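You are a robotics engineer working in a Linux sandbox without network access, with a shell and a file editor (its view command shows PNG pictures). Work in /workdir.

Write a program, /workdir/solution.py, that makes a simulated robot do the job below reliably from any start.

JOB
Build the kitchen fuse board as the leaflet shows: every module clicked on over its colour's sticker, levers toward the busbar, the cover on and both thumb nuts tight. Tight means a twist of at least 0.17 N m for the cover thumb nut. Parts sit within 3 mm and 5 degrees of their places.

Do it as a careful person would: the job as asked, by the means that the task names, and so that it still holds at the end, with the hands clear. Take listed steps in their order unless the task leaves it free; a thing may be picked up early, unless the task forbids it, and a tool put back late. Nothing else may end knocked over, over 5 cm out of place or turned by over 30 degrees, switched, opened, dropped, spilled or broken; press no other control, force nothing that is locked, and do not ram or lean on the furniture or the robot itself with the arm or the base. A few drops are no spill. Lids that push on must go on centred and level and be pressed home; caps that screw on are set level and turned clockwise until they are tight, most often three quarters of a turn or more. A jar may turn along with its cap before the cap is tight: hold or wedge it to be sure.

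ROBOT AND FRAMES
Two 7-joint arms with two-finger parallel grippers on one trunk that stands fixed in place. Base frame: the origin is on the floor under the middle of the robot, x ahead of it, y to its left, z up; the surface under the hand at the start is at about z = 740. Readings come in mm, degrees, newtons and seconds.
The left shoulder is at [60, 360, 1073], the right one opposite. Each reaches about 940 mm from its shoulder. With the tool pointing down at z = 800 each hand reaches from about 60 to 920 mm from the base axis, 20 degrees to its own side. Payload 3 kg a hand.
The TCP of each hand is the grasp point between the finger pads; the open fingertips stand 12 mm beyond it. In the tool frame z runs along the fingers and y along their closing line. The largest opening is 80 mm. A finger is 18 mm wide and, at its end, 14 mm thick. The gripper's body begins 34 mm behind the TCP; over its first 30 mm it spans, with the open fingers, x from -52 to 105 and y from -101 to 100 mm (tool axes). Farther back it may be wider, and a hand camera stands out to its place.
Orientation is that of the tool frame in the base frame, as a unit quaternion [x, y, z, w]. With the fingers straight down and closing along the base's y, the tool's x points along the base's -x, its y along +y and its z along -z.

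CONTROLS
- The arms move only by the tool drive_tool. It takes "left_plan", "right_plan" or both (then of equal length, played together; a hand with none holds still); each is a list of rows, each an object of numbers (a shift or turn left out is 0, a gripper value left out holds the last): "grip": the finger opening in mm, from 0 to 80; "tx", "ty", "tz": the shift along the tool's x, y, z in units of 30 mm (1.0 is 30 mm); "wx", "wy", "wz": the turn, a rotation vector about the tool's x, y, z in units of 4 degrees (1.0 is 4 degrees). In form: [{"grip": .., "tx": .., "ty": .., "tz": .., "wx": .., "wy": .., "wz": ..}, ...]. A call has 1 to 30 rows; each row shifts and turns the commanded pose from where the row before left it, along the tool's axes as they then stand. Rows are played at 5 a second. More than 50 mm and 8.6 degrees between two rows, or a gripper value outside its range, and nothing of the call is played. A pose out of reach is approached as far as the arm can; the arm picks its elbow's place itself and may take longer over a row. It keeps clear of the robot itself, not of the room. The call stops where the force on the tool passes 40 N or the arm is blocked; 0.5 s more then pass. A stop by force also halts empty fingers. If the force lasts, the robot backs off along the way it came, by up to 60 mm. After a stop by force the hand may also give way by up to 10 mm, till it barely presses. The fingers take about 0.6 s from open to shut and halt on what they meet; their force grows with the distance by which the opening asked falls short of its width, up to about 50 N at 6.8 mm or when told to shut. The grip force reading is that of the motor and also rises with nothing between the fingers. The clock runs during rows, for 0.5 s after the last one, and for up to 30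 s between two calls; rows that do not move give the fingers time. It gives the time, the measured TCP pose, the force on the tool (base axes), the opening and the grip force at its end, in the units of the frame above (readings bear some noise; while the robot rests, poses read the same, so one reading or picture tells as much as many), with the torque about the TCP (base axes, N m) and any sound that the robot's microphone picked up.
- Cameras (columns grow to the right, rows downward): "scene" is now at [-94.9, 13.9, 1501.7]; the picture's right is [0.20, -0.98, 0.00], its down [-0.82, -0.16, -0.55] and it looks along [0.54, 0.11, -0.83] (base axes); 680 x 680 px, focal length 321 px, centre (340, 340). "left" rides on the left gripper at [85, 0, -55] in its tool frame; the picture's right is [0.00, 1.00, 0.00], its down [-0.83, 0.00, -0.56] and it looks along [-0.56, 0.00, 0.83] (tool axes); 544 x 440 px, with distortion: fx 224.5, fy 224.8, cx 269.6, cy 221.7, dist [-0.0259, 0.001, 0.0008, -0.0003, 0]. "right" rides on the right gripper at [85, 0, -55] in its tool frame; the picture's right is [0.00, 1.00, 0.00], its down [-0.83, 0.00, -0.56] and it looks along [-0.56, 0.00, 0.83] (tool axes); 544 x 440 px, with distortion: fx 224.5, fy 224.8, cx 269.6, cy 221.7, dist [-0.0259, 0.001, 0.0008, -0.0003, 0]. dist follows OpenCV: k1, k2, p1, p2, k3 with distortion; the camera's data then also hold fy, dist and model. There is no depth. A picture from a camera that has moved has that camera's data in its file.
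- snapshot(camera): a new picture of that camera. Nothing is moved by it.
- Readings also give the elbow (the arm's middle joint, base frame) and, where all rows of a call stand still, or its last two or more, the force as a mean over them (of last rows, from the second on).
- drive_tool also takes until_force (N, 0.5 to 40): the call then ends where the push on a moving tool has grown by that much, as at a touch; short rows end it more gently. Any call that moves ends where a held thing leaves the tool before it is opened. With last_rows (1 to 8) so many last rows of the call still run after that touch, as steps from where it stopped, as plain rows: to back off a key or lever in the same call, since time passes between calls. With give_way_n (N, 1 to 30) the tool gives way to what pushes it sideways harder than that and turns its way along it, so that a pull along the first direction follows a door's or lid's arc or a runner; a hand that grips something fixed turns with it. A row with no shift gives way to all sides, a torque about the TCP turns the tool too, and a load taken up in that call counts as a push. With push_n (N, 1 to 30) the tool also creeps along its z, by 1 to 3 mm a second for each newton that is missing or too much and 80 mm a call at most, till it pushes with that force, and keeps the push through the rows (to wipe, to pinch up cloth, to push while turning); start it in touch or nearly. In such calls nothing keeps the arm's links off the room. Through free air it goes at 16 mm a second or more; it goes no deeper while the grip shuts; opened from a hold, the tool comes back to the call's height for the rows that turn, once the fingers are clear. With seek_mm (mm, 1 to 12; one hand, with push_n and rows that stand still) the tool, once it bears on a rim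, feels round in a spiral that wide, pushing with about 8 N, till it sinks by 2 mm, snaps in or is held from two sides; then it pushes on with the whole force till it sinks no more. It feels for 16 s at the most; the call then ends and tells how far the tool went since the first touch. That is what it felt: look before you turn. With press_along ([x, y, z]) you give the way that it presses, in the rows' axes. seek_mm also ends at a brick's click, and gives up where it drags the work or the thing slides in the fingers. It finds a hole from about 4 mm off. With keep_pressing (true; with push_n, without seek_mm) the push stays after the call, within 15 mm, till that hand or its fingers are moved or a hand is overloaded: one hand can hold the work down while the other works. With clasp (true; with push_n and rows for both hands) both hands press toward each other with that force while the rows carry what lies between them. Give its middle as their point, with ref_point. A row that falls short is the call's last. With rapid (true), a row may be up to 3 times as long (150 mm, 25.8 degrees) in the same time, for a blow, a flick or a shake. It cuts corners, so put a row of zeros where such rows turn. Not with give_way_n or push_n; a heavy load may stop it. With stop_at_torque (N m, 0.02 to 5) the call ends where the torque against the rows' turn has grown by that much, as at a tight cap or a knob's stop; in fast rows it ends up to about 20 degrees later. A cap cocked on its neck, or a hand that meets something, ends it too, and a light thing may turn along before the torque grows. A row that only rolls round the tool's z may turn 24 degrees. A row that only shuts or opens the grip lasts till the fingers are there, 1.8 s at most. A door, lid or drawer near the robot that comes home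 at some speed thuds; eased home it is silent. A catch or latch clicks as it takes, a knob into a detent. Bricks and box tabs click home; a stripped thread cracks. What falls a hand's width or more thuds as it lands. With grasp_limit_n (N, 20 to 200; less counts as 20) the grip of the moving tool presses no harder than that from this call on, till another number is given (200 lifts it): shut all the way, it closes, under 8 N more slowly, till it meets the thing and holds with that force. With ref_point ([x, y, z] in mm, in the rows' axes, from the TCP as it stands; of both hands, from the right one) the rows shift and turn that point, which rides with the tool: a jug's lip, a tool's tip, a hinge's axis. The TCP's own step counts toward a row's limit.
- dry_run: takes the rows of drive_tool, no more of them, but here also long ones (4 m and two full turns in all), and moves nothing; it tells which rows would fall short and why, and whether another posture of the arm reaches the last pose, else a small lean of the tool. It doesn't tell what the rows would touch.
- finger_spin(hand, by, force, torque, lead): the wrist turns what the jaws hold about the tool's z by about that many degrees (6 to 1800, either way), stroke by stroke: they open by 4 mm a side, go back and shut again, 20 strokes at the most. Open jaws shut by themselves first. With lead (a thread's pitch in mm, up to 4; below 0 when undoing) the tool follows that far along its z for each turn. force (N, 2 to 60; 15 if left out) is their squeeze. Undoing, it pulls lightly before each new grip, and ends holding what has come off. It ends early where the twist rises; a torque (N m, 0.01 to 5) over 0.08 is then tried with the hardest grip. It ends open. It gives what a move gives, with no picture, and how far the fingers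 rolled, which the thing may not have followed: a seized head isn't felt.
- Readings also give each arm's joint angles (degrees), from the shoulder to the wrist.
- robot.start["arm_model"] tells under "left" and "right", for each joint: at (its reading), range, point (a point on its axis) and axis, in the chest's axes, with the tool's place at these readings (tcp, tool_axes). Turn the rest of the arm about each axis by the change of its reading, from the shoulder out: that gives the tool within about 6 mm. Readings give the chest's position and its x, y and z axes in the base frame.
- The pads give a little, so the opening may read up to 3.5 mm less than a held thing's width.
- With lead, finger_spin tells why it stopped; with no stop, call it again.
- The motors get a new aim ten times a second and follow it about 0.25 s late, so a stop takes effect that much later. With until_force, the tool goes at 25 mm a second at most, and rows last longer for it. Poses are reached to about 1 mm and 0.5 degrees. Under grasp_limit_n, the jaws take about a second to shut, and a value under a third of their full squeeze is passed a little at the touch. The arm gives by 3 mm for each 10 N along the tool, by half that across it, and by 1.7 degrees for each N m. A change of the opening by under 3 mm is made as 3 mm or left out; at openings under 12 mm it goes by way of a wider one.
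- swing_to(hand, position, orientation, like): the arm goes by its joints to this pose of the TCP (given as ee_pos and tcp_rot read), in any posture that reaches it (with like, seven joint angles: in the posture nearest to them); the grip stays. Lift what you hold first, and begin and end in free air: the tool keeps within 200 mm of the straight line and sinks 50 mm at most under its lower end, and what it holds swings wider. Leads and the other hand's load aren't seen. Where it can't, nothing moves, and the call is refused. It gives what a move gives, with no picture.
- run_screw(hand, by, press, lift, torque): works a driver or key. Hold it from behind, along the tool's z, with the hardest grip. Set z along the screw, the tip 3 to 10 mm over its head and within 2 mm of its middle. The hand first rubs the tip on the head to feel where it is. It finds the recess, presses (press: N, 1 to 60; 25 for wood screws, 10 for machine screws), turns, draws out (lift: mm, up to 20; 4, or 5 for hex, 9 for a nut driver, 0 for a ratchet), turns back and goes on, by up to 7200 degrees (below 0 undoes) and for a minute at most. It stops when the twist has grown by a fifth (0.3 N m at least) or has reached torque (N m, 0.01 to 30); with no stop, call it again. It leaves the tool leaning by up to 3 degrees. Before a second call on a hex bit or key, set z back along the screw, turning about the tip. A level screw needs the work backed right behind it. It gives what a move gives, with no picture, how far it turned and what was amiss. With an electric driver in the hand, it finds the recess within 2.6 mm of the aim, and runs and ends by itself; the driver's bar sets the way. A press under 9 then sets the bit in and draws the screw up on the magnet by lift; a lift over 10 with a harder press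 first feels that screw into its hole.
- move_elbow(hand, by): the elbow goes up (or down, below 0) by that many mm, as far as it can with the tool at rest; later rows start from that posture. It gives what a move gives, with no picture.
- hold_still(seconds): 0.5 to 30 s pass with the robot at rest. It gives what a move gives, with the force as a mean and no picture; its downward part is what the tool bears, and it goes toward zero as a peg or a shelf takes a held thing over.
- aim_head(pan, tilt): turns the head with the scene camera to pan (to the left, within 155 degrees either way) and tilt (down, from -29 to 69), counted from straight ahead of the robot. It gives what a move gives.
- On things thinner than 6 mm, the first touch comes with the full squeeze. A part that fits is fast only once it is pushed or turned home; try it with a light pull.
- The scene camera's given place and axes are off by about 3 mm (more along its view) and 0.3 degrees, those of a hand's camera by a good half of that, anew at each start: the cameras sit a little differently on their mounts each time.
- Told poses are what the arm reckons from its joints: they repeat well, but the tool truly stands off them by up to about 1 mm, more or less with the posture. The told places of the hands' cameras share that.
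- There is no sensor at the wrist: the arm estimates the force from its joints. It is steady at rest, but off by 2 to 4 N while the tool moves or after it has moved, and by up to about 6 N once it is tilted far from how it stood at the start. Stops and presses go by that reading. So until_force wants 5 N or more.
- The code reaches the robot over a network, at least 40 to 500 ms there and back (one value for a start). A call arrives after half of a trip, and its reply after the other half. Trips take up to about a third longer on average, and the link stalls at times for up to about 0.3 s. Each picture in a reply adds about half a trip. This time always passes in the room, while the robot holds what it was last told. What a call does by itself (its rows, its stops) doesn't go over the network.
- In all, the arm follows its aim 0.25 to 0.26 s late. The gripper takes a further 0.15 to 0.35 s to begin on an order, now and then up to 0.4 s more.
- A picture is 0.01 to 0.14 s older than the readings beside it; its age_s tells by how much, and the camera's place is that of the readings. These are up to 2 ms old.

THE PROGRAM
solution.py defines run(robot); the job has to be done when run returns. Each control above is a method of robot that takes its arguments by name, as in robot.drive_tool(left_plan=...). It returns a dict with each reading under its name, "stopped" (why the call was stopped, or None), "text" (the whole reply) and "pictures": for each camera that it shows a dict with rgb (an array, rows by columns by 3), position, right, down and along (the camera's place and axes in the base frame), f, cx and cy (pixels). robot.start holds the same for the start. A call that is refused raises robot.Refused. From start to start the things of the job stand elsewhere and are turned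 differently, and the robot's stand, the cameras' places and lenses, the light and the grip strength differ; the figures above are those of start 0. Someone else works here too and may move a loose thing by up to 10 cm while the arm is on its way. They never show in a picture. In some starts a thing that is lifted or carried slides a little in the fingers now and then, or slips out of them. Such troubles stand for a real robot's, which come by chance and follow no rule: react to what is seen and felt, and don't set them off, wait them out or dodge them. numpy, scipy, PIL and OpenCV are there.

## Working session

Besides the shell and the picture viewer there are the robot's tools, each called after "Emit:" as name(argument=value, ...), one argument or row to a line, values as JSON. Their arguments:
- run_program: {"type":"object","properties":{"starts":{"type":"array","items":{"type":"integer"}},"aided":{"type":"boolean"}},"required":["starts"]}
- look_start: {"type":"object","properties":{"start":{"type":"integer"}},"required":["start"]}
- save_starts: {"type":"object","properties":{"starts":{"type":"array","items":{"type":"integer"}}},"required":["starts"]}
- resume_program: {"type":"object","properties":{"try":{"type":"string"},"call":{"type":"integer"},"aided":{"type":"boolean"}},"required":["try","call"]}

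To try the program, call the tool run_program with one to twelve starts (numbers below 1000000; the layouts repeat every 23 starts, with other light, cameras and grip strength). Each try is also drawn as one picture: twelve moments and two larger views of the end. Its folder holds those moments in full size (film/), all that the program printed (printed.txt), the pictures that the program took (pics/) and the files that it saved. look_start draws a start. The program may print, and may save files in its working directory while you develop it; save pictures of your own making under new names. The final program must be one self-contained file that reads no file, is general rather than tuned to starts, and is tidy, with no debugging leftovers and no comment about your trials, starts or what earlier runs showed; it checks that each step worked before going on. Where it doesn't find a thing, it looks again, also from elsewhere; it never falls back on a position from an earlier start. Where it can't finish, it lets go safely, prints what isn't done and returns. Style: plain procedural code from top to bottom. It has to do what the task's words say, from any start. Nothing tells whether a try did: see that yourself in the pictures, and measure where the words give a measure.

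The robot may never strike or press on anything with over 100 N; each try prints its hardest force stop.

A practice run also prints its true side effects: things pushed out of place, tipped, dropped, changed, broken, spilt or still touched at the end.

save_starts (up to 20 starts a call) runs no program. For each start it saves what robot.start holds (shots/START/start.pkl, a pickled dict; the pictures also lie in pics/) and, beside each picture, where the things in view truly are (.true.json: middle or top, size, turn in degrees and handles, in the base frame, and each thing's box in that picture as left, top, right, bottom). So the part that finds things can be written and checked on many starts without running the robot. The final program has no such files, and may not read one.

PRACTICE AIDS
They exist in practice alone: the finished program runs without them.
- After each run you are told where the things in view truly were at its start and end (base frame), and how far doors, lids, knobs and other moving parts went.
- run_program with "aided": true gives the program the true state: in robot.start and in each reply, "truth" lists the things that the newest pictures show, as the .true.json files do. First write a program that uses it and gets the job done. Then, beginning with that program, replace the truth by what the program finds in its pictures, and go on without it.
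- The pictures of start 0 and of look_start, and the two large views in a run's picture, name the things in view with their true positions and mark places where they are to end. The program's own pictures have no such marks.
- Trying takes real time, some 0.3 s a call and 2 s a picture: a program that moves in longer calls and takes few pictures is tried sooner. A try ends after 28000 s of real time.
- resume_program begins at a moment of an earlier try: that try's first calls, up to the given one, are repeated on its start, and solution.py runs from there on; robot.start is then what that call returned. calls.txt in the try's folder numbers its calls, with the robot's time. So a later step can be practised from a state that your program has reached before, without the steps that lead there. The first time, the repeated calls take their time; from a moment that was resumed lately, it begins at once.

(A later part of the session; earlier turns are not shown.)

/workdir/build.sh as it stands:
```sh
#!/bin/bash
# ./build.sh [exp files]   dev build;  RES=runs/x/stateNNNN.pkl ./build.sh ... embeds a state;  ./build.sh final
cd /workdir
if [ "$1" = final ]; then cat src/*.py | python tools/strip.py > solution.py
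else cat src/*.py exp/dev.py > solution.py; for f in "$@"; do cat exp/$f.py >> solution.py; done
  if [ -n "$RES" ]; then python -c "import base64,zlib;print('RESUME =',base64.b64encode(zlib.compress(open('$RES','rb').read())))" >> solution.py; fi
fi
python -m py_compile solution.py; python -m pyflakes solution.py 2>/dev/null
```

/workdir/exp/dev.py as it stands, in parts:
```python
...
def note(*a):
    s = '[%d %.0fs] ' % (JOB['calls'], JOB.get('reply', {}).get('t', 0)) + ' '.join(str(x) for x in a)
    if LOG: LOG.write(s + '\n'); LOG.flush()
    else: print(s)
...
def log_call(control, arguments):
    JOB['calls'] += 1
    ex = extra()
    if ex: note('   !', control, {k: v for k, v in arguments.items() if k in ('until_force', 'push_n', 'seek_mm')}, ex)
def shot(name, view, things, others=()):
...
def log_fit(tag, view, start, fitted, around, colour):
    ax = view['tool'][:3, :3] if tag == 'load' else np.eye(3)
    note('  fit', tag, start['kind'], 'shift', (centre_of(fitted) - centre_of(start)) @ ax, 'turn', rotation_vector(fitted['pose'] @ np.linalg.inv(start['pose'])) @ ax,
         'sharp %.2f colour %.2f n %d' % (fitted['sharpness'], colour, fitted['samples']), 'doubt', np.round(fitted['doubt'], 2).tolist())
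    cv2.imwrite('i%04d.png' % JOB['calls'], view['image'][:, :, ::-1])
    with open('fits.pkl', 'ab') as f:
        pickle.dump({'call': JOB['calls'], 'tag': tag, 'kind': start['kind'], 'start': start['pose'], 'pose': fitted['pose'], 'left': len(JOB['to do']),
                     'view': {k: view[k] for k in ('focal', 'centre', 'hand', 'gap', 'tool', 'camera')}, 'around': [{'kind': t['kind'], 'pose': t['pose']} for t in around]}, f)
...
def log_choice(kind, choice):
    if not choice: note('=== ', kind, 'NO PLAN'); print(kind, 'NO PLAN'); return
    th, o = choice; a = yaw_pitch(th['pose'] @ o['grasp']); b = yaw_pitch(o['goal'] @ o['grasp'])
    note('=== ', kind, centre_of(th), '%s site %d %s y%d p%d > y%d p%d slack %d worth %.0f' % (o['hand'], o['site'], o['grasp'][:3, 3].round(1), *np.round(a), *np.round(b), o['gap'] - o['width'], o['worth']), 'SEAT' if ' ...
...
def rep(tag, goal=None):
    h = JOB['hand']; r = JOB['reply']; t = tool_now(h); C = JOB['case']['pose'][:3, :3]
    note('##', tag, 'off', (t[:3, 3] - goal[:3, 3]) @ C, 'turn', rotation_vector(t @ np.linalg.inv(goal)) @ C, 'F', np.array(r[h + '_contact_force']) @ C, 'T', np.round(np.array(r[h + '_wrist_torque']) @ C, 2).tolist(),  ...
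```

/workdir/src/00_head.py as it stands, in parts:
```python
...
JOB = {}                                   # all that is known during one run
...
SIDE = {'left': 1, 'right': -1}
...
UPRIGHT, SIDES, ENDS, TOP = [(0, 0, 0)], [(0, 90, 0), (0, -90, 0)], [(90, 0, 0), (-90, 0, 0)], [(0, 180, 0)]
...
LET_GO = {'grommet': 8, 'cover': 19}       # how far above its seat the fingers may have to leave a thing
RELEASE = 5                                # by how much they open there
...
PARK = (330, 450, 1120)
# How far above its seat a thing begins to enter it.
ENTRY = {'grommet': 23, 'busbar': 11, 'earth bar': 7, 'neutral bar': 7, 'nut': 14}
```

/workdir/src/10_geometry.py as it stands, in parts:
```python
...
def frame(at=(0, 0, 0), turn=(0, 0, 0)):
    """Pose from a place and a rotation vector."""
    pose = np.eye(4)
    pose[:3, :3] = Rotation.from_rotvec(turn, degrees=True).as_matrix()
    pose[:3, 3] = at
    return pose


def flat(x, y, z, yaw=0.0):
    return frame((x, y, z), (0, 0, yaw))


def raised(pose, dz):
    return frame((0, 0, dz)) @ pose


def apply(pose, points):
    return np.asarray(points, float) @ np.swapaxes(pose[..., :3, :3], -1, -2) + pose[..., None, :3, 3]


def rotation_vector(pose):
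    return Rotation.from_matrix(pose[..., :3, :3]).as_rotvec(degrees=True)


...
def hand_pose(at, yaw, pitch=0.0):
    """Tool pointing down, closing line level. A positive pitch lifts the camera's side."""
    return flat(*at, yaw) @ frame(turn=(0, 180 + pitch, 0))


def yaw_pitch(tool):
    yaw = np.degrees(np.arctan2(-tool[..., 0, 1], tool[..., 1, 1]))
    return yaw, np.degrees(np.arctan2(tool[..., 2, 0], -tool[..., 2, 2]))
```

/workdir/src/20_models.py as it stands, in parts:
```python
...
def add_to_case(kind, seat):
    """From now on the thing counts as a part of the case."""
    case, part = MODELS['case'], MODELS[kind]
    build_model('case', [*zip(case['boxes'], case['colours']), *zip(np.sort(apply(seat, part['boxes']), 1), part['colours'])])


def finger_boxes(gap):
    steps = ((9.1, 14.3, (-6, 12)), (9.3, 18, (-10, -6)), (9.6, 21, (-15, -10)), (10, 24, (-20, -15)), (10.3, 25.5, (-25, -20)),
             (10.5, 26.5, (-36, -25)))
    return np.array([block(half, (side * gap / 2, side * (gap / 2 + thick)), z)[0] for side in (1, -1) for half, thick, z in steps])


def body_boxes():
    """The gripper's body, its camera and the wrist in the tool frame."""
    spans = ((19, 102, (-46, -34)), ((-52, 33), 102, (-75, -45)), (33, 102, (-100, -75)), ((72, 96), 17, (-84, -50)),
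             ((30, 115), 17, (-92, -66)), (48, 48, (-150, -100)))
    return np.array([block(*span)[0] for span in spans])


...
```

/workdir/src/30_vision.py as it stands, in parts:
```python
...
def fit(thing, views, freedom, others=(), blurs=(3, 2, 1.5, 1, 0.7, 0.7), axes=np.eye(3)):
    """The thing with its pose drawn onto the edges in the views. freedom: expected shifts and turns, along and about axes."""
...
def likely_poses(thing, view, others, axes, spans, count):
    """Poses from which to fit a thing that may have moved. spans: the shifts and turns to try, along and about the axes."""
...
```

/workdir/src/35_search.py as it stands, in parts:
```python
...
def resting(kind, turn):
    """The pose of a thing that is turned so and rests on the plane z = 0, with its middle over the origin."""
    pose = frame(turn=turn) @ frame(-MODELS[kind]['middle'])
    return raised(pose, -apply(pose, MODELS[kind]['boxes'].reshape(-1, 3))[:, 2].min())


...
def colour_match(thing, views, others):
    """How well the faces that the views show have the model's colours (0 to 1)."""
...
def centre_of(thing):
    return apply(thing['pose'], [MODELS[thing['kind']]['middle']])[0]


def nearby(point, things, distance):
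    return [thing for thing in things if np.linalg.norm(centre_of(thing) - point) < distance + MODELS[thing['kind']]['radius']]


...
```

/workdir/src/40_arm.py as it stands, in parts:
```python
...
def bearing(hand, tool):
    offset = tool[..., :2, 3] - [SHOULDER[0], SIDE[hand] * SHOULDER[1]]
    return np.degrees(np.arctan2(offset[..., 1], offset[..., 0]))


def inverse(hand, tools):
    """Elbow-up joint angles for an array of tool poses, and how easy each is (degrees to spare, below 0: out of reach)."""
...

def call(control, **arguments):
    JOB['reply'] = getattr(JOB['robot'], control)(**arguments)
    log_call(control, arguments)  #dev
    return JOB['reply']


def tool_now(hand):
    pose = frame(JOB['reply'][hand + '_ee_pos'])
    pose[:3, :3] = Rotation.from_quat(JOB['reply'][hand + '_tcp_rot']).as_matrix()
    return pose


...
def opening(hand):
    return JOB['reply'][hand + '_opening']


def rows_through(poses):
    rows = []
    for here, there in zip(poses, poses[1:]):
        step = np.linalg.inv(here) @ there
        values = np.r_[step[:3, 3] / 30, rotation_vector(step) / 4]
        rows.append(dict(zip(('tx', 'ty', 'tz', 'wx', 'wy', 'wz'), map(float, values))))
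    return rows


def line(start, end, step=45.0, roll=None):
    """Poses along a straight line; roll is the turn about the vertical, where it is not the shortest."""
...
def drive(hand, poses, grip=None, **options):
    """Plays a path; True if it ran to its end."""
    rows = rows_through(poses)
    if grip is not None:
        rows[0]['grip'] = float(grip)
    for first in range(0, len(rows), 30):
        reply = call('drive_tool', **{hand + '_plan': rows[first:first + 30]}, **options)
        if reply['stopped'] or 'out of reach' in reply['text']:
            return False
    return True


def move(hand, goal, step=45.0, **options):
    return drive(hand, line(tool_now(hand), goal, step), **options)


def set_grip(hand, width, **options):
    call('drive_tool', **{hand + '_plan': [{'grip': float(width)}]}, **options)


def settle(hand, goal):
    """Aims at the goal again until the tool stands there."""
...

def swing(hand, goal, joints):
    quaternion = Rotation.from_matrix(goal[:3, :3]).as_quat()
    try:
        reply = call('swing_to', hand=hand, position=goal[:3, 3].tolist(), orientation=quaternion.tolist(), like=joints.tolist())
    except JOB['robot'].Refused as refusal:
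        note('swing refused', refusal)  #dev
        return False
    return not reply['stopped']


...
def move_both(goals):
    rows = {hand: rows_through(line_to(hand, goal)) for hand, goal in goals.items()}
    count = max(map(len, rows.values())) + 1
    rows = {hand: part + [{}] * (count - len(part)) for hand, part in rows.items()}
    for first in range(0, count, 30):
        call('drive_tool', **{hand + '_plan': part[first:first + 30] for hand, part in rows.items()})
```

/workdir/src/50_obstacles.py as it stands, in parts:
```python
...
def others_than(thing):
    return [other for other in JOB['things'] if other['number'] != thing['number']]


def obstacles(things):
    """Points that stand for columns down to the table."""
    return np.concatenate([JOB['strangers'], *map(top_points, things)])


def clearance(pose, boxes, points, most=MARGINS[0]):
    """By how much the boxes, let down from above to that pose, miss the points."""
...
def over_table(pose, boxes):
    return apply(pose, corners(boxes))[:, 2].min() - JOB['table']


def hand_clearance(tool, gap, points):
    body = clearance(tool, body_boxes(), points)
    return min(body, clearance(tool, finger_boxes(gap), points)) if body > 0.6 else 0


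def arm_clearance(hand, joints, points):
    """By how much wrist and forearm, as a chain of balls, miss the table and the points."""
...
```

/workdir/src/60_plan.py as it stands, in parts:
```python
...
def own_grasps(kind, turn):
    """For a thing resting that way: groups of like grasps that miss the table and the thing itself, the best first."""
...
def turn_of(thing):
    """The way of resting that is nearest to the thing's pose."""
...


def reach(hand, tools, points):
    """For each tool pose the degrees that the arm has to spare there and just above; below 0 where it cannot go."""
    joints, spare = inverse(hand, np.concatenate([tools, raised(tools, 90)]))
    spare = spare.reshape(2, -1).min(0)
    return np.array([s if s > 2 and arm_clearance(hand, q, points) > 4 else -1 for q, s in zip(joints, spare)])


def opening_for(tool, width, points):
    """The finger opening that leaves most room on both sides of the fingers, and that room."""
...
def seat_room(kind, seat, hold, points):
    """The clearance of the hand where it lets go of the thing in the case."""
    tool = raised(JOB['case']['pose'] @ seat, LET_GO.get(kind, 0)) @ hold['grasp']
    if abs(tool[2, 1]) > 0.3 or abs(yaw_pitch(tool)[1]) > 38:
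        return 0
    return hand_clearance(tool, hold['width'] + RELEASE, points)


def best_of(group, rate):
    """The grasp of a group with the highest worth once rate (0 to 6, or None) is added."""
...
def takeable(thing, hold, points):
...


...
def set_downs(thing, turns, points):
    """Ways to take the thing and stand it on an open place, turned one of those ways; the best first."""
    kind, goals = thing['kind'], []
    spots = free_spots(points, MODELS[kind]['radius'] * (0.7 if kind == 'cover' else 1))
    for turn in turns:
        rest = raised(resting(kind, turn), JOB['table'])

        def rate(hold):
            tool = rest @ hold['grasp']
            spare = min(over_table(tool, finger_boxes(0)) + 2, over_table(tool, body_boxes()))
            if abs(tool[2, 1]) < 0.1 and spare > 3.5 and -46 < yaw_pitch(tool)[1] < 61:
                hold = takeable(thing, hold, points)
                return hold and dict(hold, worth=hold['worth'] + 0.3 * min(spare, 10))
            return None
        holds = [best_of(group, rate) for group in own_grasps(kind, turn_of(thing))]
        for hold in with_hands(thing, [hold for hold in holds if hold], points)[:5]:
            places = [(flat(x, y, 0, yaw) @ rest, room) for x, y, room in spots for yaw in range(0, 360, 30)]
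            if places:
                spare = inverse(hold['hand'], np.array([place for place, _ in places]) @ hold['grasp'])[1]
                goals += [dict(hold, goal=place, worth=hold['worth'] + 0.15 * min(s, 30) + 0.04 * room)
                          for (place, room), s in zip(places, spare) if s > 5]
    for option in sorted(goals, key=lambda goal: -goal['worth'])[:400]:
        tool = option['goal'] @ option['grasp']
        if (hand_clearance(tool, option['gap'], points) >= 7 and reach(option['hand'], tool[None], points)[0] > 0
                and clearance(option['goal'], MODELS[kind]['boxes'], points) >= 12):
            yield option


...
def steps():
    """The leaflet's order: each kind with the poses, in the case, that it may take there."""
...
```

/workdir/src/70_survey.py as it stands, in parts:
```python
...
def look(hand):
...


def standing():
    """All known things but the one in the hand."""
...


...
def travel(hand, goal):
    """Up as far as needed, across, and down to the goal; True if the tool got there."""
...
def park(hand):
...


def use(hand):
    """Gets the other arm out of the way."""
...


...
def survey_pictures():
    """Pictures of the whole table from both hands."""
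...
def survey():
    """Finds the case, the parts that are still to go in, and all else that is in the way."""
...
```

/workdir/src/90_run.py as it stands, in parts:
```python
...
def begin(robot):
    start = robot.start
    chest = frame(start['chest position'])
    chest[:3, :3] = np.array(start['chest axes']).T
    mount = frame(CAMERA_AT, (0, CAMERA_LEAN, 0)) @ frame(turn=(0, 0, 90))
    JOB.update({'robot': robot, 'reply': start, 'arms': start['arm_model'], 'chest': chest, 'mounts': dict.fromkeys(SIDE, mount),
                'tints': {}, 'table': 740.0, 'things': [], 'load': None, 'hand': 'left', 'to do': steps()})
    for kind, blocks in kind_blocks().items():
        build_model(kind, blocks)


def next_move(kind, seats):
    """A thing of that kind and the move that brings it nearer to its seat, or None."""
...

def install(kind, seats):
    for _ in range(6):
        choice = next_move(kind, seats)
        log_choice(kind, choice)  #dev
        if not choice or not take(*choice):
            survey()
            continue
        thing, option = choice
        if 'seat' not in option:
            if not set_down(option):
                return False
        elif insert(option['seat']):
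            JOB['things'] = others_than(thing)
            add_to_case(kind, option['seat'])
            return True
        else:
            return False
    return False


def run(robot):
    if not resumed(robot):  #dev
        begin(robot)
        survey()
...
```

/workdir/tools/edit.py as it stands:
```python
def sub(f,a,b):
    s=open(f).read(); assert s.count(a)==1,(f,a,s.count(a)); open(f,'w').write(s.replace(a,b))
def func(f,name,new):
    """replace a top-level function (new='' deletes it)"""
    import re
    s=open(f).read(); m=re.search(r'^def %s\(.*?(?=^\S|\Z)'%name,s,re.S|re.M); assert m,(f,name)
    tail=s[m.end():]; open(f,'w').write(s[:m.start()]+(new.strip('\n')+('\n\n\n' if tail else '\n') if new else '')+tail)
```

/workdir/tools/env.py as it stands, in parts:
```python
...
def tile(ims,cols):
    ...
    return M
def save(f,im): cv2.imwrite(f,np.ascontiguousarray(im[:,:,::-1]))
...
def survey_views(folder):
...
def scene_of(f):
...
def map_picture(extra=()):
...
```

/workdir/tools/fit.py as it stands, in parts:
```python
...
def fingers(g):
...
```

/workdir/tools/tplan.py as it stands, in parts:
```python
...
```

```bash
cd /workdir && cat > src/80_handle.py <<'E'

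# ---------------------------------------------------------------- taking, carrying and setting down

def level(thing):
    """The thing's pose without the small errors of height and tilt that one picture leaves."""
    rest = resting(thing['kind'], turn_of(thing))
    turn = thing['pose'] @ np.linalg.inv(rest)
    return flat(*centre_of(thing)[:2], JOB['table'], np.degrees(np.arctan2(turn[1, 0], turn[0, 0]))) @ rest


def seen_again(thing, view, doubt):
    """Finds the thing within doubt (mm) of its place; gives its pose as the view shows it, or None."""
    around, shifts = nearby(centre_of(thing), others_than(thing), 200), np.arange(-doubt, doubt + 0.1)
    starts = likely_poses(thing, view, around, np.eye(3), (shifts, shifts, [0], [0], [0], shifts[::2]), 2)
    fits = [fit(dict(thing, pose=pose), [view], np.array([2, 2, 0.5, 0.1, 0.1, 4]), around) for pose in [thing['pose'], *starts]]
    merits = [fitted['sharpness'] * colour_match(fitted, [view], around) for fitted in fits]
    fitted = fits[np.argmax(merits * np.r_[1.1, np.ones(len(starts))])]
    log_fit('seen', view, thing, fitted, around, merits)  #dev
    if max(merits) < 0.1:
        return None
    thing['pose'] = level(fitted)
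    return fitted['pose']


def take(thing, option):
    """Looks at the thing from close by and grips it; True if it is in the hand."""
    hand, grasp = option['hand'], option['grasp']
    use(hand)
    set_grip(hand, option['gap'])
    if not travel(hand, raised(thing['pose'] @ grasp, 90)) or seen_again(thing, look(hand), 8) is None:
        return False
    seen = seen_again(thing, look(hand), 2) if move(hand, raised(thing['pose'] @ grasp, 28)) else None
    if seen is not None and settle(hand, raised(seen @ grasp, 22)) and lower(hand, seen @ grasp, 0, 9) < 1.5 and settle(hand, seen @ grasp):
        set_grip(hand, 0)
        note('gripped', opening(hand), 'of', option['width'], 'off', (np.linalg.inv(seen @ grasp) @ tool_now(hand))[:3, 3])  #dev
        if -3.5 < opening(hand) - option['width'] < 2:
            x, _, z = (np.linalg.inv(seen @ grasp) @ tool_now(hand))[:3, 3]
            JOB['load'] = dict(thing, grasp=grasp @ frame((x, 0, z)), width=opening(hand))
            return True
        set_grip(hand, option['gap'])
    move(hand, raised(tool_now(hand), 60))
    return False


def held():
    """The load where the hand has it now."""
    return dict(JOB['load'], pose=tool_now(JOB['hand']) @ np.linalg.inv(JOB['load']['grasp']))


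def still_held():
    return abs(opening(JOB['hand']) - JOB['load']['width']) < 2.5


def see_load(view, refine):
    """Finds the load between the fingers. Unless it is to be refined, its pose is changed only after a slide."""
    load, axes = JOB['load'], view['tool'][:3, :3]
    start = dict(load, pose=view['tool'] @ np.linalg.inv(load['grasp']))
    around, small = nearby(centre_of(start), standing(), 100), load['kind'] in ('grommet', 'nut')
    freedom = np.array([1.5, 0.4, 1.5, 2 if load['kind'] == 'cover' else 0.4, 0.3 if small else 2, 0.4])
    spans = (np.arange(-7, 7.1), [0], np.arange(-5, 14.1), [0], [0] if small else np.arange(-12, 12.1, 2), [0])
    fits = [fit(dict(start, pose=pose), [view], freedom, around, blurs=(1.5, 1, 1, 0.7, 0.7), axes=axes)
            for pose in [start['pose'], *likely_poses(start, view, around, axes, spans, 3)]]
    best = np.argmax([fitted['sharpness'] * (1.15 if fitted is fits[0] else 1) for fitted in fits])
    log_fit('load', view, start, fits[best], around, [fitted['sharpness'] for fitted in fits])  #dev
    if refine or best:
        load['grasp'] = np.linalg.inv(fits[best]['pose']) @ view['tool']


def let_go(gap):
    """Opens the fingers and notes where the load is left."""
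    for thing in JOB['things']:
        if thing['number'] == JOB['load']['number']:
            thing['pose'] = level(held())
    set_grip(JOB['hand'], gap)
    JOB['load'] = None


def set_down(option):
    """Stands the load on an open place; True if it got there."""
    hand = JOB['hand']
    if not travel(hand, raised(option['goal'] @ JOB['load']['grasp'], 30)) or not still_held():
        return False
    see_load(look(hand), True)
    goal = option['goal'] @ JOB['load']['grasp']
    move(hand, raised(goal, 12))
    height = lower(hand, goal, -4)
    note('set down at %.1f' % height, 'over table', over_table(tool_now(hand), finger_boxes(opening(hand))), over_table(tool_now(hand), body_boxes()))  #dev
    let_go(option['gap'])
    return move(hand, raised(tool_now(hand), 40))
E
cat > src/85_insert.py <<'E'

# ---------------------------------------------------------------- putting things into the case

def see_case(view):
    """Corrects the case's pose from the view; False if it is not there."""
    case, around = JOB['case'], [held()] if JOB['load'] else []
    around += nearby(centre_of(case), [thing for thing in standing() if thing is not case], 200)
    fitted = fit(case, [view], np.array([3, 3, 0.8, 0.15, 0.15, 2]), around, blurs=(4, 3, 2, 1.5, 1, 0.7, 0.7))
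    log_fit('case', view, case, fitted, around, [])  #dev
    if fitted['sharpness'] < 0.2:
        return False
    case['pose'], JOB['case as seen'] = level(fitted), fitted['pose']
    return True


def sight(refine):
    """Looks at load and case together; False if one of them is gone."""
    if not still_held():
        return False
    view = look(JOB['hand'])
    see_load(view, refine)
    return see_case(view)


def tool_for(pose):
    """The tool's pose that brings the load to that pose in the case."""
    return JOB['case as seen'] @ pose @ JOB['load']['grasp']


def on_rail(kind):
    return kind.endswith('module') or kind == 'end stop'


def aside(kind, seat, gap):
    """The seat, moved along the rail away from the neighbour that is on it already."""
    return frame((-gap if seat[0, 3] < -100 else gap, 0, 0)) @ seat if on_rail(kind) and kind != 'red module' else seat


def bring_over(seat):
    """Brings the load by sight to just above where it begins to enter its seat."""
    hand, kind = JOB['hand'], JOB['load']['kind']
    wide, height = aside(kind, seat, 3), ENTRY.get(kind, 6) + 4
    JOB['case as seen'] = JOB['case']['pose']
    if not travel(hand, tool_for(raised(wide, HOVER))) or not sight(True) or not settle(hand, tool_for(raised(wide, HOVER - 3))):
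        return False
    blocked = lower(hand, tool_for(wide), height, 9) > height + 2
    note('blocked' if blocked else '')  #dev
    if blocked:
        move(hand, raised(tool_now(hand), 5))
    return sight(False) and settle(hand, tool_for(raised(aside(kind, seat, GAP), height)))


def enter(seat):
    """Lets the load down into its seat, feeling for it if need be; True if it went in."""
    hand, kind = JOB['hand'], JOB['load']['kind']
    goal, lowest = tool_for(aside(kind, seat, GAP)), LET_GO.get(kind, -3)
    inside = max(lowest, 0) + 0.5 * (ENTRY.get(kind, 6) - max(lowest, 0))
    height = lower(hand, goal, lowest)
    rep('lowered', goal)  #dev
    if height > inside and on_rail(kind):
        for shift in (0.8, -0.8, 1.6, -1.6):
            beside = frame(shift * JOB['case']['pose'][:3, 1]) @ goal
            if height > inside and settle(hand, raised(beside, height + 2)):
                height = lower(hand, beside, lowest)
                rep('shifted', goal)  #dev
    elif height > inside:
        down = (-tool_now(hand)[2, :3]).tolist()
        call('drive_tool', **{hand + '_plan': [{}] * 3}, push_n=9, seek_mm=3, press_along=down)
        height = tool_now(hand)[2, 3] - goal[2, 3]
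        rep('sought', goal)  #dev
    return height <= inside


def poke(hand, point, most):
    """Presses on that point of the case with the shut fingertips; gives the height over it at which they bear."""
    tool = tool_now(hand)
    tip = apply(tool, [(-np.clip(100 * tool[2, 0], -9, 9), 0, 12)])[0]
    goal = frame(apply(JOB['case as seen'], [point])[0] - tip) @ tool
    set_grip(hand, 0)
    settle(hand, raised(goal, 25))
    height = lower(hand, goal, -4)
    if height > -3:
        press(hand, most)
    rep('poked from %.1f' % height, goal)  #dev
    height = tool_now(hand)[2, 3] - goal[2, 3]
    move(hand, raised(goal, 40))
    return height


def miss_of(kind, seat):
    """Looks at a thing that has been put in: how far (mm, degrees) it is from its seat."""
    view = look(JOB['hand'])
    see_case(view)
    start = {'kind': kind, 'pose': JOB['case as seen'] @ seat}
    fitted = fit(start, [view], np.full(6, 2.0), [JOB['case']])
    log_fit('after', view, start, fitted, [JOB['case']], [])  #dev
    miss = np.linalg.inv(start['pose']) @ fitted['pose']
    note('   seated', miss[:3, 3], rotation_vector(miss))  #dev
    return miss


def screw_on():
    hand = JOB['hand']
    for _ in range(6):
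        call('finger_spin', hand=hand, by=1800, force=15, torque=0.22, lead=1.0)
        note('spun', tool_now(hand)[:3, 3], yaw_pitch(tool_now(hand)))  #dev
        if JOB['reply']['stopped']:
            break


def insert(thing, seat):
    """Puts the load into its seat and presses it home."""
    hand, kind = JOB['hand'], thing['kind']
    JOB['sounds'] = ''
    if not bring_over(seat):
        return False
    entered = enter(seat)
    note('entered', entered)  #dev
    if kind == 'nut':
        screw_on()
    elif kind not in LET_GO:
        press(hand, PRESS)
        rep('pressed', tool_for(seat))  #dev
    let_go(JOB['load']['width'] + RELEASE + (4 if kind == 'nut' else 0))
    JOB['things'] = others_than(thing)
    move(hand, raised(tool_now(hand), 45))
    if kind == 'grommet':
        poke(hand, apply(seat, [(0, 0, 22.8)])[0], 15)
        set_grip(hand, 40)
    miss_of(kind, seat)
    return True
E
python - <<'E'
exec(open('tools/edit.py').read())
sub('src/00_head.py',"ENTRY = {'grommet': 23, 'busbar': 11, 'earth bar': 7, 'neutral bar': 7, 'nut': 14}",
"""ENTRY = {'grommet': 23, 'busbar': 11, 'earth bar': 7, 'neutral bar': 7, 'cover': 20, 'nut': 14}
HOVER = 85                                 # from this height over its seat a thing is lined up
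GAP = 1.2                                  # by so much more it keeps off its neighbour on the rail until it snaps on
PRESS = 35                                 # N""")
func('src/40_arm.py','call','''def call(control, **arguments):
    JOB['reply'] = getattr(JOB['robot'], control)(**arguments)
    JOB['sounds'] += ''.join(line for line in JOB['reply']['text'].splitlines() if line.startswith('heard'))
    log_call(control, arguments)  #dev
''')
sub('src/40_arm.py',"def rows_through(poses):",'''def force_now(hand):
    return np.array(JOB['reply'][hand + '_contact_force'])


def rows_through(poses):''')
sub('src/40_arm.py',"""        reply = call('drive_tool', **{hand + '_plan': rows[first:first + 30]}, **options)
        if reply['stopped'] or 'out of reach' in reply['text']:""","""        call('drive_tool', **{hand + '_plan': rows[first:first + 30]}, **options)
        if JOB['reply']['stopped'] or 'out of reach' in JOB['reply']['text']:""")
sub('src/40_arm.py',"        reply = call('swing_to'","        call('swing_to'")
sub('src/40_arm.py',"    return not reply['stopped']","    return not JOB['reply']['stopped']")
sub('src/40_arm.py',"def swing(hand, goal, joints):",'''def lower(hand, goal, least, touch=6):
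    """Lets the tool down to the least height over the goal, or until it bears; gives the height it got to."""
    rest, aim = force_now(hand)[2], tool_now(hand)[2, 3] - goal[2, 3]
    while aim > least and force_now(hand)[2] < rest + touch:
        aim = max(least, aim - max(4, 0.6 * (aim - least)))
        if not move(hand, raised(goal, aim), step=5, until_force=touch):
            break
    return tool_now(hand)[2, 3] - goal[2, 3]


def press(hand, most):
    """Pushes straight down, giving way sideways, until something snaps in or the force is reached; then eases off."""
    start, shift, snaps = tool_now(hand)[:3, 3], np.zeros(3), JOB['sounds'].count('snap')
    inward = -flat(0, 0, 0, bearing(hand, tool_now(hand)))[:2, 0]
    for _ in range(20):
        push = force_now(hand)
        note('     push', push, 'z %.1f' % (tool_now(hand)[2, 3] - start[2]))  #dev
        if push[2] > most or JOB['sounds'].count('snap') > snaps:
            break
        depth = np.clip((most - push[2]) / 2.5, 0.8, 2.5)
        step = np.append(0.2 * depth * inward * (push[2] > 3) + np.clip(0.08 * push[:2], -1, 1), -depth)
        if not move(hand, frame(step) @ tool_now(hand)):
            return
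        shift += step
    move(hand, frame(tool_now(hand)[:3, 3] - start - shift) @ tool_now(hand))


def swing(hand, goal, joints):''')
sub('src/90_run.py',"'hand': 'left', 'to do': steps()})","'hand': 'left', 'sounds': '', 'to do': steps()})")
func('src/90_run.py','install','''def install(kind, seats):
    for _ in range(6):
        choice = next_move(kind, seats)
        log_choice(kind, choice)  #dev
        if not choice or not take(*choice):
            survey()
            continue
        thing, option = choice
        if 'seat' not in option:
            done = set_down(option)
        elif insert(thing, option['seat']):
            add_to_case(kind, option['seat'])
            return True
        else:
            done = False
        if not done:
            if JOB['load'] and still_held():
                return False
            print('lost', kind, 'at call', JOB['calls'])  #dev
            JOB['load'] = None
            survey()
    return False
''')
# planner
func('src/60_plan.py','reach','''def reach(hand, tools, points):
    """For each tool pose the degrees that the arm has to spare there and just above; below 0 where it cannot go."""
    joints, spare = inverse(hand, np.concatenate([tools, raised(tools, 90)]))
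    spare = spare.reshape(2, -1).min(0)
    wrists = tools[:, :2, 3] - 200 * tools[:, :2, 2]
    apart = np.hypot(np.maximum(wrists[:, 0] - PARK[0], 0), wrists[:, 1] + SIDE[hand] * PARK[1]) > 260
    return np.array([s if free and s > 2 and arm_clearance(hand, q, points) > 4 else -1 for q, s, free in zip(joints, spare, apart)])
''')
sub('src/60_plan.py',"    return hand_clearance(tool, hold['width'] + RELEASE, points)",
"    return min(hand_clearance(tool, hold['width'] + slack, points) for slack in (0, RELEASE))")
sub('src/60_plan.py',"abs(yaw_pitch(tool)[1]) > 38:","abs(yaw_pitch(tool)[1]) > (1 if kind in ('nut', 'cover') else 38):")
sub('src/60_plan.py',"""                goals += [dict(hold, goal=place, worth=hold['worth'] + 0.15 * min(s, 30) + 0.04 * room)
""","""                goals += [dict(hold, goal=place, worth=hold['worth'] + 0.15 * min(s, 30) + 0.04 * room
                               - 0.006 * np.linalg.norm(place[:3, 3] - thing['pose'][:3, 3]))
""")
sub('exp/dev.py',"""         'sharp %.2f colour %.2f n %d' % (fitted['sharpness'], colour, fitted['samples']), 'doubt', np.round(fitted['doubt'], 2).tolist())""",
"""         'sharp %.2f n %d' % (fitted['sharpness'], fitted['samples']), np.round(colour, 2).tolist() or '')""")
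sub('exp/dev.py',"""    if ex: note('   !', control, {k: v for k, v in arguments.items() if k in ('until_force', 'push_n', 'seek_mm')}, ex)""",
"""    ex = [l.split('; the commanded')[0] for l in ex if 'changed by as much as was asked' not in l]
    if ex: note('   !', control, {k: v for k, v in arguments.items() if k in ('until_force', 'push_n', 'seek_mm')} or '', ex)""")
sub('exp/dev.py',""", 'T', np.round(np.array(r[h + '_wrist_torque']) @ C, 2).tolist(), 'op', r[h + '_opening'])""",""", 'op', r[h + '_opening'])""")
E
./build.sh; rm -f view/scene*.pkl; time python tools/tsearch.py runs/010_start23 runs/010_start30 runs/010_start33 runs/010_start37
```

```text
23 busbar         [338. 179. 754.] m 0.55 c 0.70 s 0.60 merit 0.31 alt 0.77 err 0.7 yaw 0.7
23 grommet        [642. 246. 751.] m 0.65 c 0.86 s 0.44 merit 0.30 alt 0.74 err 2.0 yaw -91.5
23 grommet        [600. 337. 750.] m 0.68 c 0.83 s 0.40 merit 0.27 alt 0.82 err 0.8 yaw 84.7
23 missing [] time 16.6 min merit 0.17
30 busbar         [313. 105. 754.] m 0.54 c 0.65 s 0.59 merit 0.28 alt 0.72 err 0.3 yaw 0.0
30 grommet        [ 559. -116.  746.] m 0.66 c 0.67 s 0.27 merit 0.15 alt 1.25 err 1.9 yaw -143.3
30 missing [] time 15.3 min merit 0.15
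33 red module     [324. -99. 757.] m 0.75 c 0.81 s 0.63 merit 0.44 alt 0.75 err 0.9 lying
33 busbar         [293. 167. 752.] m 0.40 c 0.57 s 0.65 merit 0.24 alt 0.75 err 0.8 yaw -0.1
33 missing [] time 16.0 min merit 0.21
37 yellow module  [ 252. -108.  758.] m 0.75 c 0.81 s 0.56 merit 0.39 alt 0.79 err 2.1 lying
37 busbar         [330. 177. 754.] m 0.46 c 0.62 s 0.54 merit 0.23 alt 0.75 err 0.6 yaw 0.3
37 missing [] time 15.3 min merit 0.18
real	1m10.883s
user	1m18.863s
sys	0m1.447s
```

```bash
cd /workdir && time python tools/tplan.py v runs/010_start23 2>&1 | cut -c1-200; python tools/tplan.py q runs/010_start30 runs/010_start33 runs/010_start37 2>&1 | cut -c1-250
```

```text
runs/010_start23
 grommet       8.2s r s1 [ 2  0 22] y169 p0>y90 p0 g14 w26 @232,80 | r s0 [ 0  0 28] y0 p0>y177 p0 g14 w16
 grommet       3.6s l s0 [ 0  8 24] y119 p30>y177 p30 g14 w16
 grommet       0.3s l s0 [ 0  0 22] y56 p0>y177 p0 g14 w20
 busbar        0.6s r s0 [-1  4 26] y84 p0>y-3 p0 g13 w19
 neutral bar   4.4s r s1 [-8  0 11] y78 p0>y-120 p0 g14 w27 @252,168 | l s1 [-15   0  19] y-120 p55>y-150 p-35 g14 w13 @610,372 | l s1 [ 0  0 24] y-150 p0>y-93 p0 g14 w18
 earth bar     1.1s NO PLAN
 red module    2.5s r s0 [19  0 63] y-171 p-30>y180 p60 g14 w23 @270,170 | r s0 [ 0  0 64] y180 p0>y177 p0 g14 w20
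 yellow module 1.8s r s0 [16  0 65] y134 p50>y-150 p-40 g14 w26 @270,-97 | l s0 [ 0  0 64] y-150 p0>y-3 p0 g14 w20
 dark module   0.8s l s0 [ 6  0 64] y169 p15>y177 p15 g14 w18
 purple module 0.8s l s0 [ 4  0 64] y166 p0>y177 p0 g14 w19
 blue module   0.8s r s0 [ 4  0 64] y169 p0>y177 p0 g14 w19
 orange module 0.8s l s0 [ 4  0 64] y-12 p0>y-3 p0 g14 w19
 pink module   0.9s l s0 [ 8  0 64] y161 p30>y177 p30 g14 w16
 green module  1.0s l s0 [ 4  0 64] y-179 p0>y177 p0 g14 w19
 white module  3.7s l s2 [-10   3  36] y26 p-25>y-60 p-25 g14 w24 @741,339 | l s0 [-10   0  63] y30 p-30>y-120 p60 g14 w24 @712,322 | l s0 [ 4  0 64] y60 p0>y177 p0 g14 w19
 end stop      2.9s l s0 [ 8  0 34] y175 p15>y-3 p15 g9 w13
 end stop      2.5s l s0 [-8  0 34] y-165 p15>y177 p15 g14 w12
 cover         4.1s l s1 [ -2 -52  26] y-180 p0>y-90 p0 g9 w21 @795,265 | l s0 [ 0 52 36] y90 p0>y-3 p0 g14 w11
 nut           0.6s NO PLAN
 nut           0.8s l s0 [ 0  0 18] y-90 p15>y-90 p15 g14 w19 @325,-35 | l s0 [ 0  0 14] y-90 p0>y-138 p0 g14 w16
total 42
runs/010_start30
 grommet       6.2s NO PLAN
 grommet       1.3s NO PLAN
 neutral bar   2.1s NO PLAN
 purple module 3.3s NO PLAN
 white module  3.8s l s0 [-10   0  59] y-77 p-35>y180 p-35 g14 w19 @418,170 | r s0 [-12   0  61] y180 p55>y90 p-35 g14 w24 @385,170 | r s0 [-4  0 64] y90 p0>y69 p0 g14 w19
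 end stop      5.1s NO PLAN
Traceback (most recent call last):
  File "/workdir/tools/tplan.py", line 7, in <module>
    th=[t for t in JOB['things'] if t['kind']==kind and 'seat' not in t][0]
       ~~~~~~~~~~~~~~~~~~~~~~~~~~~~~~~~~~~~~~~~~~~~~~~~~~~~~~~~~~~~~~~~~^^^
IndexError: list index out of range
real	1m1.349s
user	1m3.431s
sys	0m0.443s
```

```bash
cd /workdir && cat exp/e7.py; ls -la runs/010_start23 | head -20; du -sh runs; df -h /workdir | tail -1; cat > exp/e11.py <<'E'
def run(robot):
    begin(robot)
    P = []
    global look
    def look(hand):
        p = robot.snapshot(camera=hand)['pictures'][hand]
        P.append(dict(p, hand=hand, tcp=JOB['reply'][hand + '_ee_pos'], gap=opening(hand)))
    survey_pictures()
    pickle.dump(P, open('survey.pkl', 'wb'))
    for hand in SIDE: park(hand) if 0 else move_both({hand: hand_pose((PARK[0], SIDE[hand] * PARK[1], PARK[2]), 0)})
E
./build.sh e11
```

```text
def both(goals):
    paths={h:line(tool_now(h),g,45,roll_to(h,tool_now(h),joints_now(h),g)) for h,g in goals.items()}
    rows={h:rows_through(p) for h,p in paths.items()}; n=max(map(len,rows.values()))+1
    for h in rows: rows[h]+=[{}]*(n-len(rows[h]))
    for i in range(0,n,30):
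        r=call('drive_tool',**{h+'_plan':rows[h][i:i+30] for h in rows})
        if r['stopped'] or 'reach' in r['text']: rep('both')
def run(robot):
    dbegin(robot); import pickle; views=[]
    both({h:raised(tool_now(h),max(0,1060-tool_now(h)[2,3])) for h in SIDE})
    for x,yaw,y in ((330,0,300),(330,0,100),(500,0,100),(500,0,300),(620,180,300),(620,180,100),(800,180,100),(800,180,300)):
        both({'left':hand_pose((x,y,1050),yaw,34 if x>400 else 20),'right':hand_pose((x,y-400,1050),yaw,34 if x>400 else 20)})
        for h in SIDE:
            p=robot.snapshot(camera=h)['pictures'][h]; p['hand']=h; p['tcp']=JOB['reply'][h+'_ee_pos']; p['gap']=opening(h); views.append(p)
    pickle.dump(views,open('survey.pkl','wb'))
total 12232
drwxr-xr-x  4 agent agent     4096 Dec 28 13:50 .
drwxr-xr-x 17 agent agent     4096 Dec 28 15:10 ..
-rw-r--r--  1 agent agent      471 Jan  1  1970 calls.txt
drwxr-xr-x  2 agent agent     4096 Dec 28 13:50 film
-rw-r--r--  1 agent agent   988676 Jan  1  1970 film.png
drwxr-xr-x  2 agent agent     4096 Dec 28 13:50 pics
-rw-r--r--  1 agent agent        0 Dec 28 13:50 printed.txt
-rw-r--r--  1 agent agent    10827 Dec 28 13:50 solution.py
-rw-r--r--  1 agent agent 11497724 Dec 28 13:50 survey.pkl
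393M	runs
/dev/vda        252G  1.9G   80G   3% /
```

```bash
cd /workdir && cat > tools/why.py <<'E'
exec(open('/workdir/tools/env.py').read())
f,kind=sys.argv[1],sys.argv[2]; scene_of(f); want=int(sys.argv[3]) if len(sys.argv)>3 else 0
for k,seats in steps():
    if k==kind and want==0: break
    if k==kind: want-=1
    c=[t for t in JOB['things'] if t['kind']==k and 'seat' not in t]
    if c: c[0]['seat']=1; c[0]['pose']=JOB['case']['pose']@seats[0]
for th in [t for t in JOB['things'] if t['kind']==kind and 'seat' not in t]:
    pts=obstacles(others_than(th)); print(kind,centre_of(th),turn_of(th),[(t['kind'],centre_of(t)[:2].round()) for t in nearby(centre_of(th),others_than(th),70)])
    for g in own_grasps(kind,turn_of(th)):
        h=best_of(g,lambda h:takeable(th,h,pts)); t=th['pose']@g[0]['grasp']
        s='site %d n%d y%d p%d'%(g[0]['site'],len(g),*np.round(yaw_pitch(t)))
        if not h: print(' ',s,'no room: body',clearance(t,body_boxes(),pts),'strangers',clearance(t,body_boxes(),JOB['strangers']),'fingers',clearance(t,finger_boxes(g[0]['width']+6),pts)); continue
        t=th['pose']@h['grasp']; print(' ',s,'gap',h['gap'],'reach',[(round(reach(x,t[None],pts)[0]),round(inverse(x,t[None])[1][0])) for x in SIDE], 'seat',[seat_room(kind,s_,h,pts) for s_ in seats] if turn_of(th) in UPRIGHT else '')
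    save('view/a.png',cv2.resize(map_picture([centre_of(th)[:2]]),None,fx=2,fy=2,interpolation=0))
E
python tools/why.py runs/010_start23 'earth bar'; python tools/why.py runs/010_start23 'nut' | head -24; python tools/why.py runs/010_start30 'grommet' | head -50
```

```text
earth bar [471.14 286.37 746.58] (0, 90, 0) [('case', array([552., 126.])), ('busbar', array([545., 175.])), ('nut', array([395., 299.]))]
  site 0 n3 y161 p0 no room: body 0 strangers 12 fingers 12
  site 0 n1 y161 p-25 no room: body 0 strangers 12 fingers 12
  site 0 n3 y-19 p0 no room: body 0 strangers 12 fingers 12
  site 0 n1 y-19 p25 no room: body 0 strangers 12 fingers 12
  site 1 n40 y161 p0 no room: body 0 strangers 12 fingers 12
  site 1 n31 y161 p25 gap 68.0 reach [(-1, -1), (-1, 31)] seat 
  site 1 n31 y161 p-25 no room: body 0 strangers 12 fingers 12
  site 1 n31 y161 p-30 no room: body 0 strangers 12 fingers 7
  site 1 n31 y161 p-35 no room: body 0 strangers 12 fingers 7
  site 1 n31 y161 p50 no room: body 0 strangers 12 fingers 12
  site 1 n9 y161 p55 no room: body 0 strangers 12 fingers 12
  site 1 n40 y-19 p0 no room: body 0 strangers 12 fingers 12
  site 1 n31 y-19 p25 no room: body 0 strangers 12 fingers 12
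  site 1 n31 y-19 p-25 gap 68.0 reach [(-1, -1), (-1, 17)] seat 
  site 1 n31 y-19 p-30 gap 68.0 reach [(-1, -1), (-1, 12)] seat 
  site 1 n31 y-19 p-35 gap 68.0 reach [(-1, -1), (-1, 8)] seat 
  site 1 n31 y-19 p50 no room: body 0 strangers 12 fingers 7
  site 1 n9 y-19 p55 no room: body 0 strangers 12 fingers 7
nut [245.38 290.85 748.47] (0, 0, 0) []
  site 0 n25 y-90 p0 gap 38.0 reach [(-1, -1), (-1, 13)] seat [2.5, 2.5, 2.5, 2.5, 2.5, 2.5, 2.5, 2.5]
  site 0 n21 y-90 p15 gap 38.0 reach [(-1, -1), (-1, -1)] seat [0, 0, 0, 0, 0, 0, 0, 0]
  site 0 n21 y-90 p-15 gap 38.0 reach [(-1, -1), (-1, 17)] seat [0, 0, 0, 0, 0, 0, 0, 0]
  site 0 n21 y-90 p30 gap 38.0 reach [(-1, -1), (-1, -1)] seat [0, 0, 0, 0, 0, 0, 0, 0]
  site 0 n21 y-90 p-30 gap 38.0 reach [(-1, -1), (-1, 17)] seat [0, 0, 0, 0, 0, 0, 0, 0]
  site 0 n25 y90 p0 gap 38.0 reach [(-1, -1), (-1, 46)] seat [2.5, 2.5, 2.5, 2.5, 2.5, 2.5, 2.5, 2.5]
  site 0 n21 y90 p15 gap 38.0 reach [(-1, -1), (-1, 39)] seat [0, 0, 0, 0, 0, 0, 0, 0]
  site 0 n21 y90 p-15 gap 38.0 reach [(-1, -1), (-1, 40)] seat [0, 0, 0, 0, 0, 0, 0, 0]
  site 0 n21 y90 p30 gap 38.0 reach [(-1, -1), (-1, 19)] seat [0, 0, 0, 0, 0, 0, 0, 0]
  site 0 n21 y90 p-30 gap 38.0 reach [(-1, -1), (-1, 30)] seat [0, 0, 0, 0, 0, 0, 0, 0]
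  site 1 n25 y0 p0 gap 38.0 reach [(-1, -1), (-1, 45)] seat [2.5, 2.5, 2.5, 2.5, 2.5, 2.5, 2.5, 2.5]
  site 1 n21 y0 p15 gap 38.0 reach [(-1, -1), (-1, 44)] seat [0, 0, 0, 0, 0, 0, 0, 0]
  site 1 n21 y0 p-15 gap 38.0 reach [(-1, -1), (-1, 22)] seat [0, 0, 0, 0, 0, 0, 0, 0]
  site 1 n21 y0 p30 gap 38.0 reach [(-1, -1), (-1, 40)] seat [0, 0, 0, 0, 0, 0, 0, 0]
  site 1 n21 y0 p-30 gap 38.0 reach [(-1, -1), (-1, 1)] seat [0, 0, 0, 0, 0, 0, 0, 0]
  site 1 n25 y-180 p0 gap 38.0 reach [(-1, -1), (-1, 46)] seat [2.5, 2.5, 2.5, 2.5, 2.5, 2.5, 2.5, 2.5]
  site 1 n21 y-180 p15 gap 38.0 reach [(-1, -1), (-1, 47)] seat [0, 0, 0, 0, 0, 0, 0, 0]
  site 1 n21 y-180 p-15 gap 38.0 reach [(-1, -1), (-1, 44)] seat [0, 0, 0, 0, 0, 0, 0, 0]
  site 1 n21 y-180 p30 gap 38.0 reach [(-1, -1), (-1, 46)] seat [0, 0, 0, 0, 0, 0, 0, 0]
  site 1 n21 y-180 p-30 gap 38.0 reach [(-1, -1), (-1, 40)] seat [0, 0, 0, 0, 0, 0, 0, 0]
nut [395.35 299.16 748.26] (0, 0, 0) []
  site 0 n25 y-90 p0 gap 38.0 reach [(-1, 5), (-1, 2)] seat [2.5, 2.5, 2.5, 2.5, 2.5, 2.5, 2.5, 2.5]
  site 0 n21 y-90 p15 gap 38.0 reach [(5, 12), (-1, -1)] seat [0, 0, 0, 0, 0, 0, 0, 0]
grommet [419.6  117.92 750.92] (0, 0, 0) [('case', array([578.,  76.])), ('busbar', array([313., 105.]))]
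  site 0 n77 y-5 p0 gap 26.0 reach [(18, 21), (51, 52)] seat [4, 4]
  site 0 n66 y-5 p15 gap 26.0 reach [(27, 30), (54, 54)] seat [1.5, 0]
  site 0 n66 y-5 p-15 gap 26.0 reach [(6, 6), (27, 27)] seat [4, 4]
  site 0 n66 y-5 p30 gap 26.0 reach [(38, 40), (50, 50)] seat [0, 0]
  site 0 n66 y-5 p-30 gap 26.0 reach [(-1, -1), (-1, -1)] seat [0, 2.5]
  site 0 n77 y175 p0 gap 26.0 reach [(18, 21), (51, 52)] seat [4, 4]
  site 0 n66 y175 p15 gap 26.0 reach [(14, 27), (46, 46)] seat [0, 1.5]
  site 0 n66 y175 p-15 gap 26.0 reach [(27, 30), (54, 54)] seat [4, 4]
  site 0 n66 y175 p30 gap 26.0 reach [(19, 19), (47, 52)] seat [0, 0]
  site 0 n66 y175 p-30 gap 26.0 reach [(40, 41), (49, 49)] seat [0, 0]
  site 1 n62 y85 p0 gap 44.0 reach [(-1, 0), (51, 52)] seat [0, 0]
  site 1 n57 y85 p15 gap 44.0 reach [(17, 25), (53, 53)] seat [0, 0]
  site 1 n57 y85 p-15 gap 44.0 reach [(-1, -1), (37, 37)] seat [0, 0]
  site 1 n54 y85 p30 gap 44.0 reach [(18, 26), (-1, 45)] seat [0, 0]
  site 1 n54 y85 p-30 gap 44.0 reach [(-1, -1), (39, 39)] seat [0, 0]
  site 1 n62 y-95 p0 gap 44.0 reach [(18, 21), (-1, -1)] seat [0, 0]
  site 1 n57 y-95 p15 gap 44.0 reach [(24, 27), (-1, -1)] seat [0, 0]
  site 1 n57 y-95 p-15 gap 44.0 reach [(17, 25), (5, 6)] seat [0, 0]
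  site 1 n54 y-95 p30 gap 44.0 reach [(31, 34), (-1, -1)] seat [0, 0]
  site 1 n54 y-95 p-30 gap 44.0 reach [(18, 26), (-1, 10)] seat [0, 0]
grommet [ 352.66 -326.55  750.61] (0, 0, 0) [('red module', array([ 350., -223.])), ('blue module', array([ 404., -248.]))]
  site 0 n77 y-26 p0 no room: body 0 strangers 0 fingers 12
  site 0 n66 y-26 p15 no room: body 0 strangers 0 fingers 2.5
  site 0 n66 y-26 p-15 no room: body 0 strangers 0 fingers 7
  site 0 n66 y-26 p30 no room: body 0 strangers 0 fingers 0
  site 0 n66 y-26 p-30 no room: body 0 strangers 1.5 fingers 7
  site 0 n77 y154 p0 no room: body 0 strangers 0 fingers 12
  site 0 n66 y154 p15 no room: body 0 strangers 0 fingers 7
  site 0 n66 y154 p-15 no room: body 0 strangers 0 fingers 2.5
  site 0 n66 y154 p30 no room: body 0 strangers 0 fingers 7
  site 0 n66 y154 p-30 no room: body 0 strangers 0 fingers 0
  site 1 n62 y64 p0 no room: body 0 strangers 0 fingers 0
  site 1 n57 y64 p15 no room: body 0 strangers 0 fingers 0
  site 1 n57 y64 p-15 no room: body 0 strangers 0 fingers 0
  site 1 n54 y64 p30 no room: body 0 strangers 0 fingers 0
  site 1 n54 y64 p-30 no room: body 0 strangers 0 fingers 0
  site 1 n62 y-116 p0 no room: body 0 strangers 0 fingers 0
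  site 1 n57 y-116 p15 no room: body 0 strangers 0 fingers 0
  site 1 n57 y-116 p-15 no room: body 0 strangers 0 fingers 0
  site 1 n54 y-116 p30 no room: body 0 strangers 0 fingers 0
  site 1 n54 y-116 p-30 no room: body 0 strangers 0 fingers 0
grommet [ 558.92 -115.74  745.83] (0, 90, 0) [('cover', array([ 565., -263.])), ('case', array([578.,  76.]))]
  site 1 n29 y25 p0 gap 44.0 reach [(44, 44), (42, 45)] seat 
  site 1 n21 y25 p25 gap 44.0 reach [(38, 38), (52, 52)] seat 
  site 1 n21 y25 p-25 gap 44.0 reach [(13, 13), (9, 9)] seat 
  site 1 n21 y25 p-30 no room: body 0 strangers 12 fingers 12
  site 1 n9 y25 p-35 no room: body 0 strangers 12 fingers 12
  site 1 n21 y25 p50 no room: body 0 strangers 12 fingers 4
  site 1 n9 y25 p55 no room: body 0 strangers 12 fingers 2.5
```

View /workdir/view/a.png

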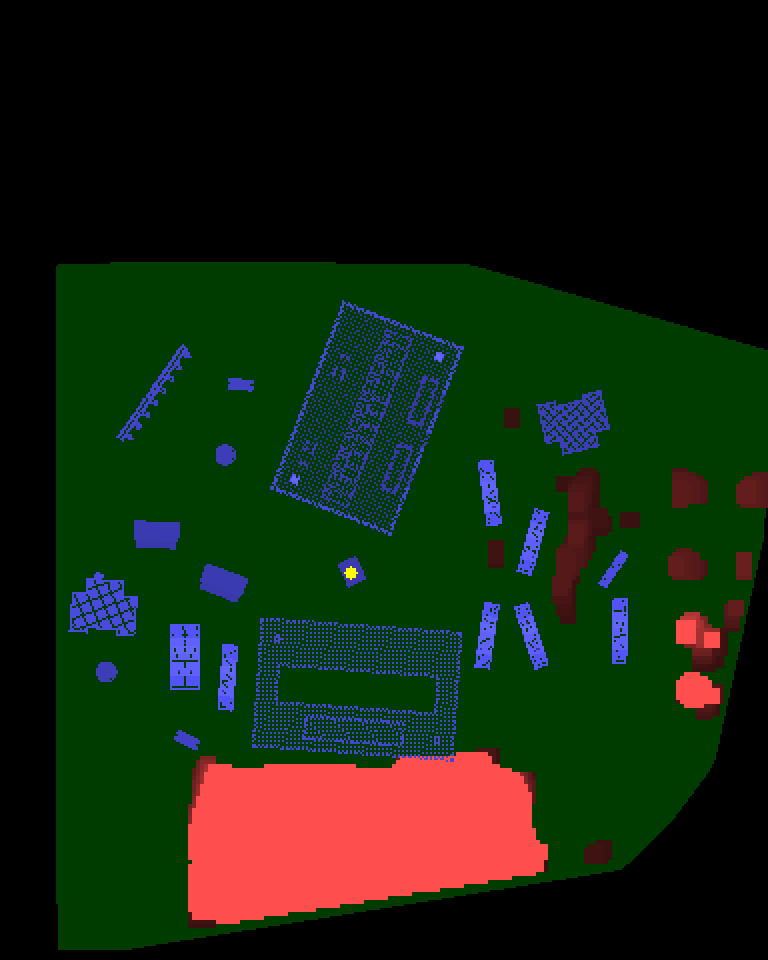

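```bash
cd /workdir && python - <<'E'
exec(open('/workdir/tools/env.py').read())
V,C=survey_views('runs/010_start30')
ims=[v['image'][:390] for v in V if v['hand']=='right']
save('view/b.png',tile(ims,3))
E
```

```text
(no output)
```

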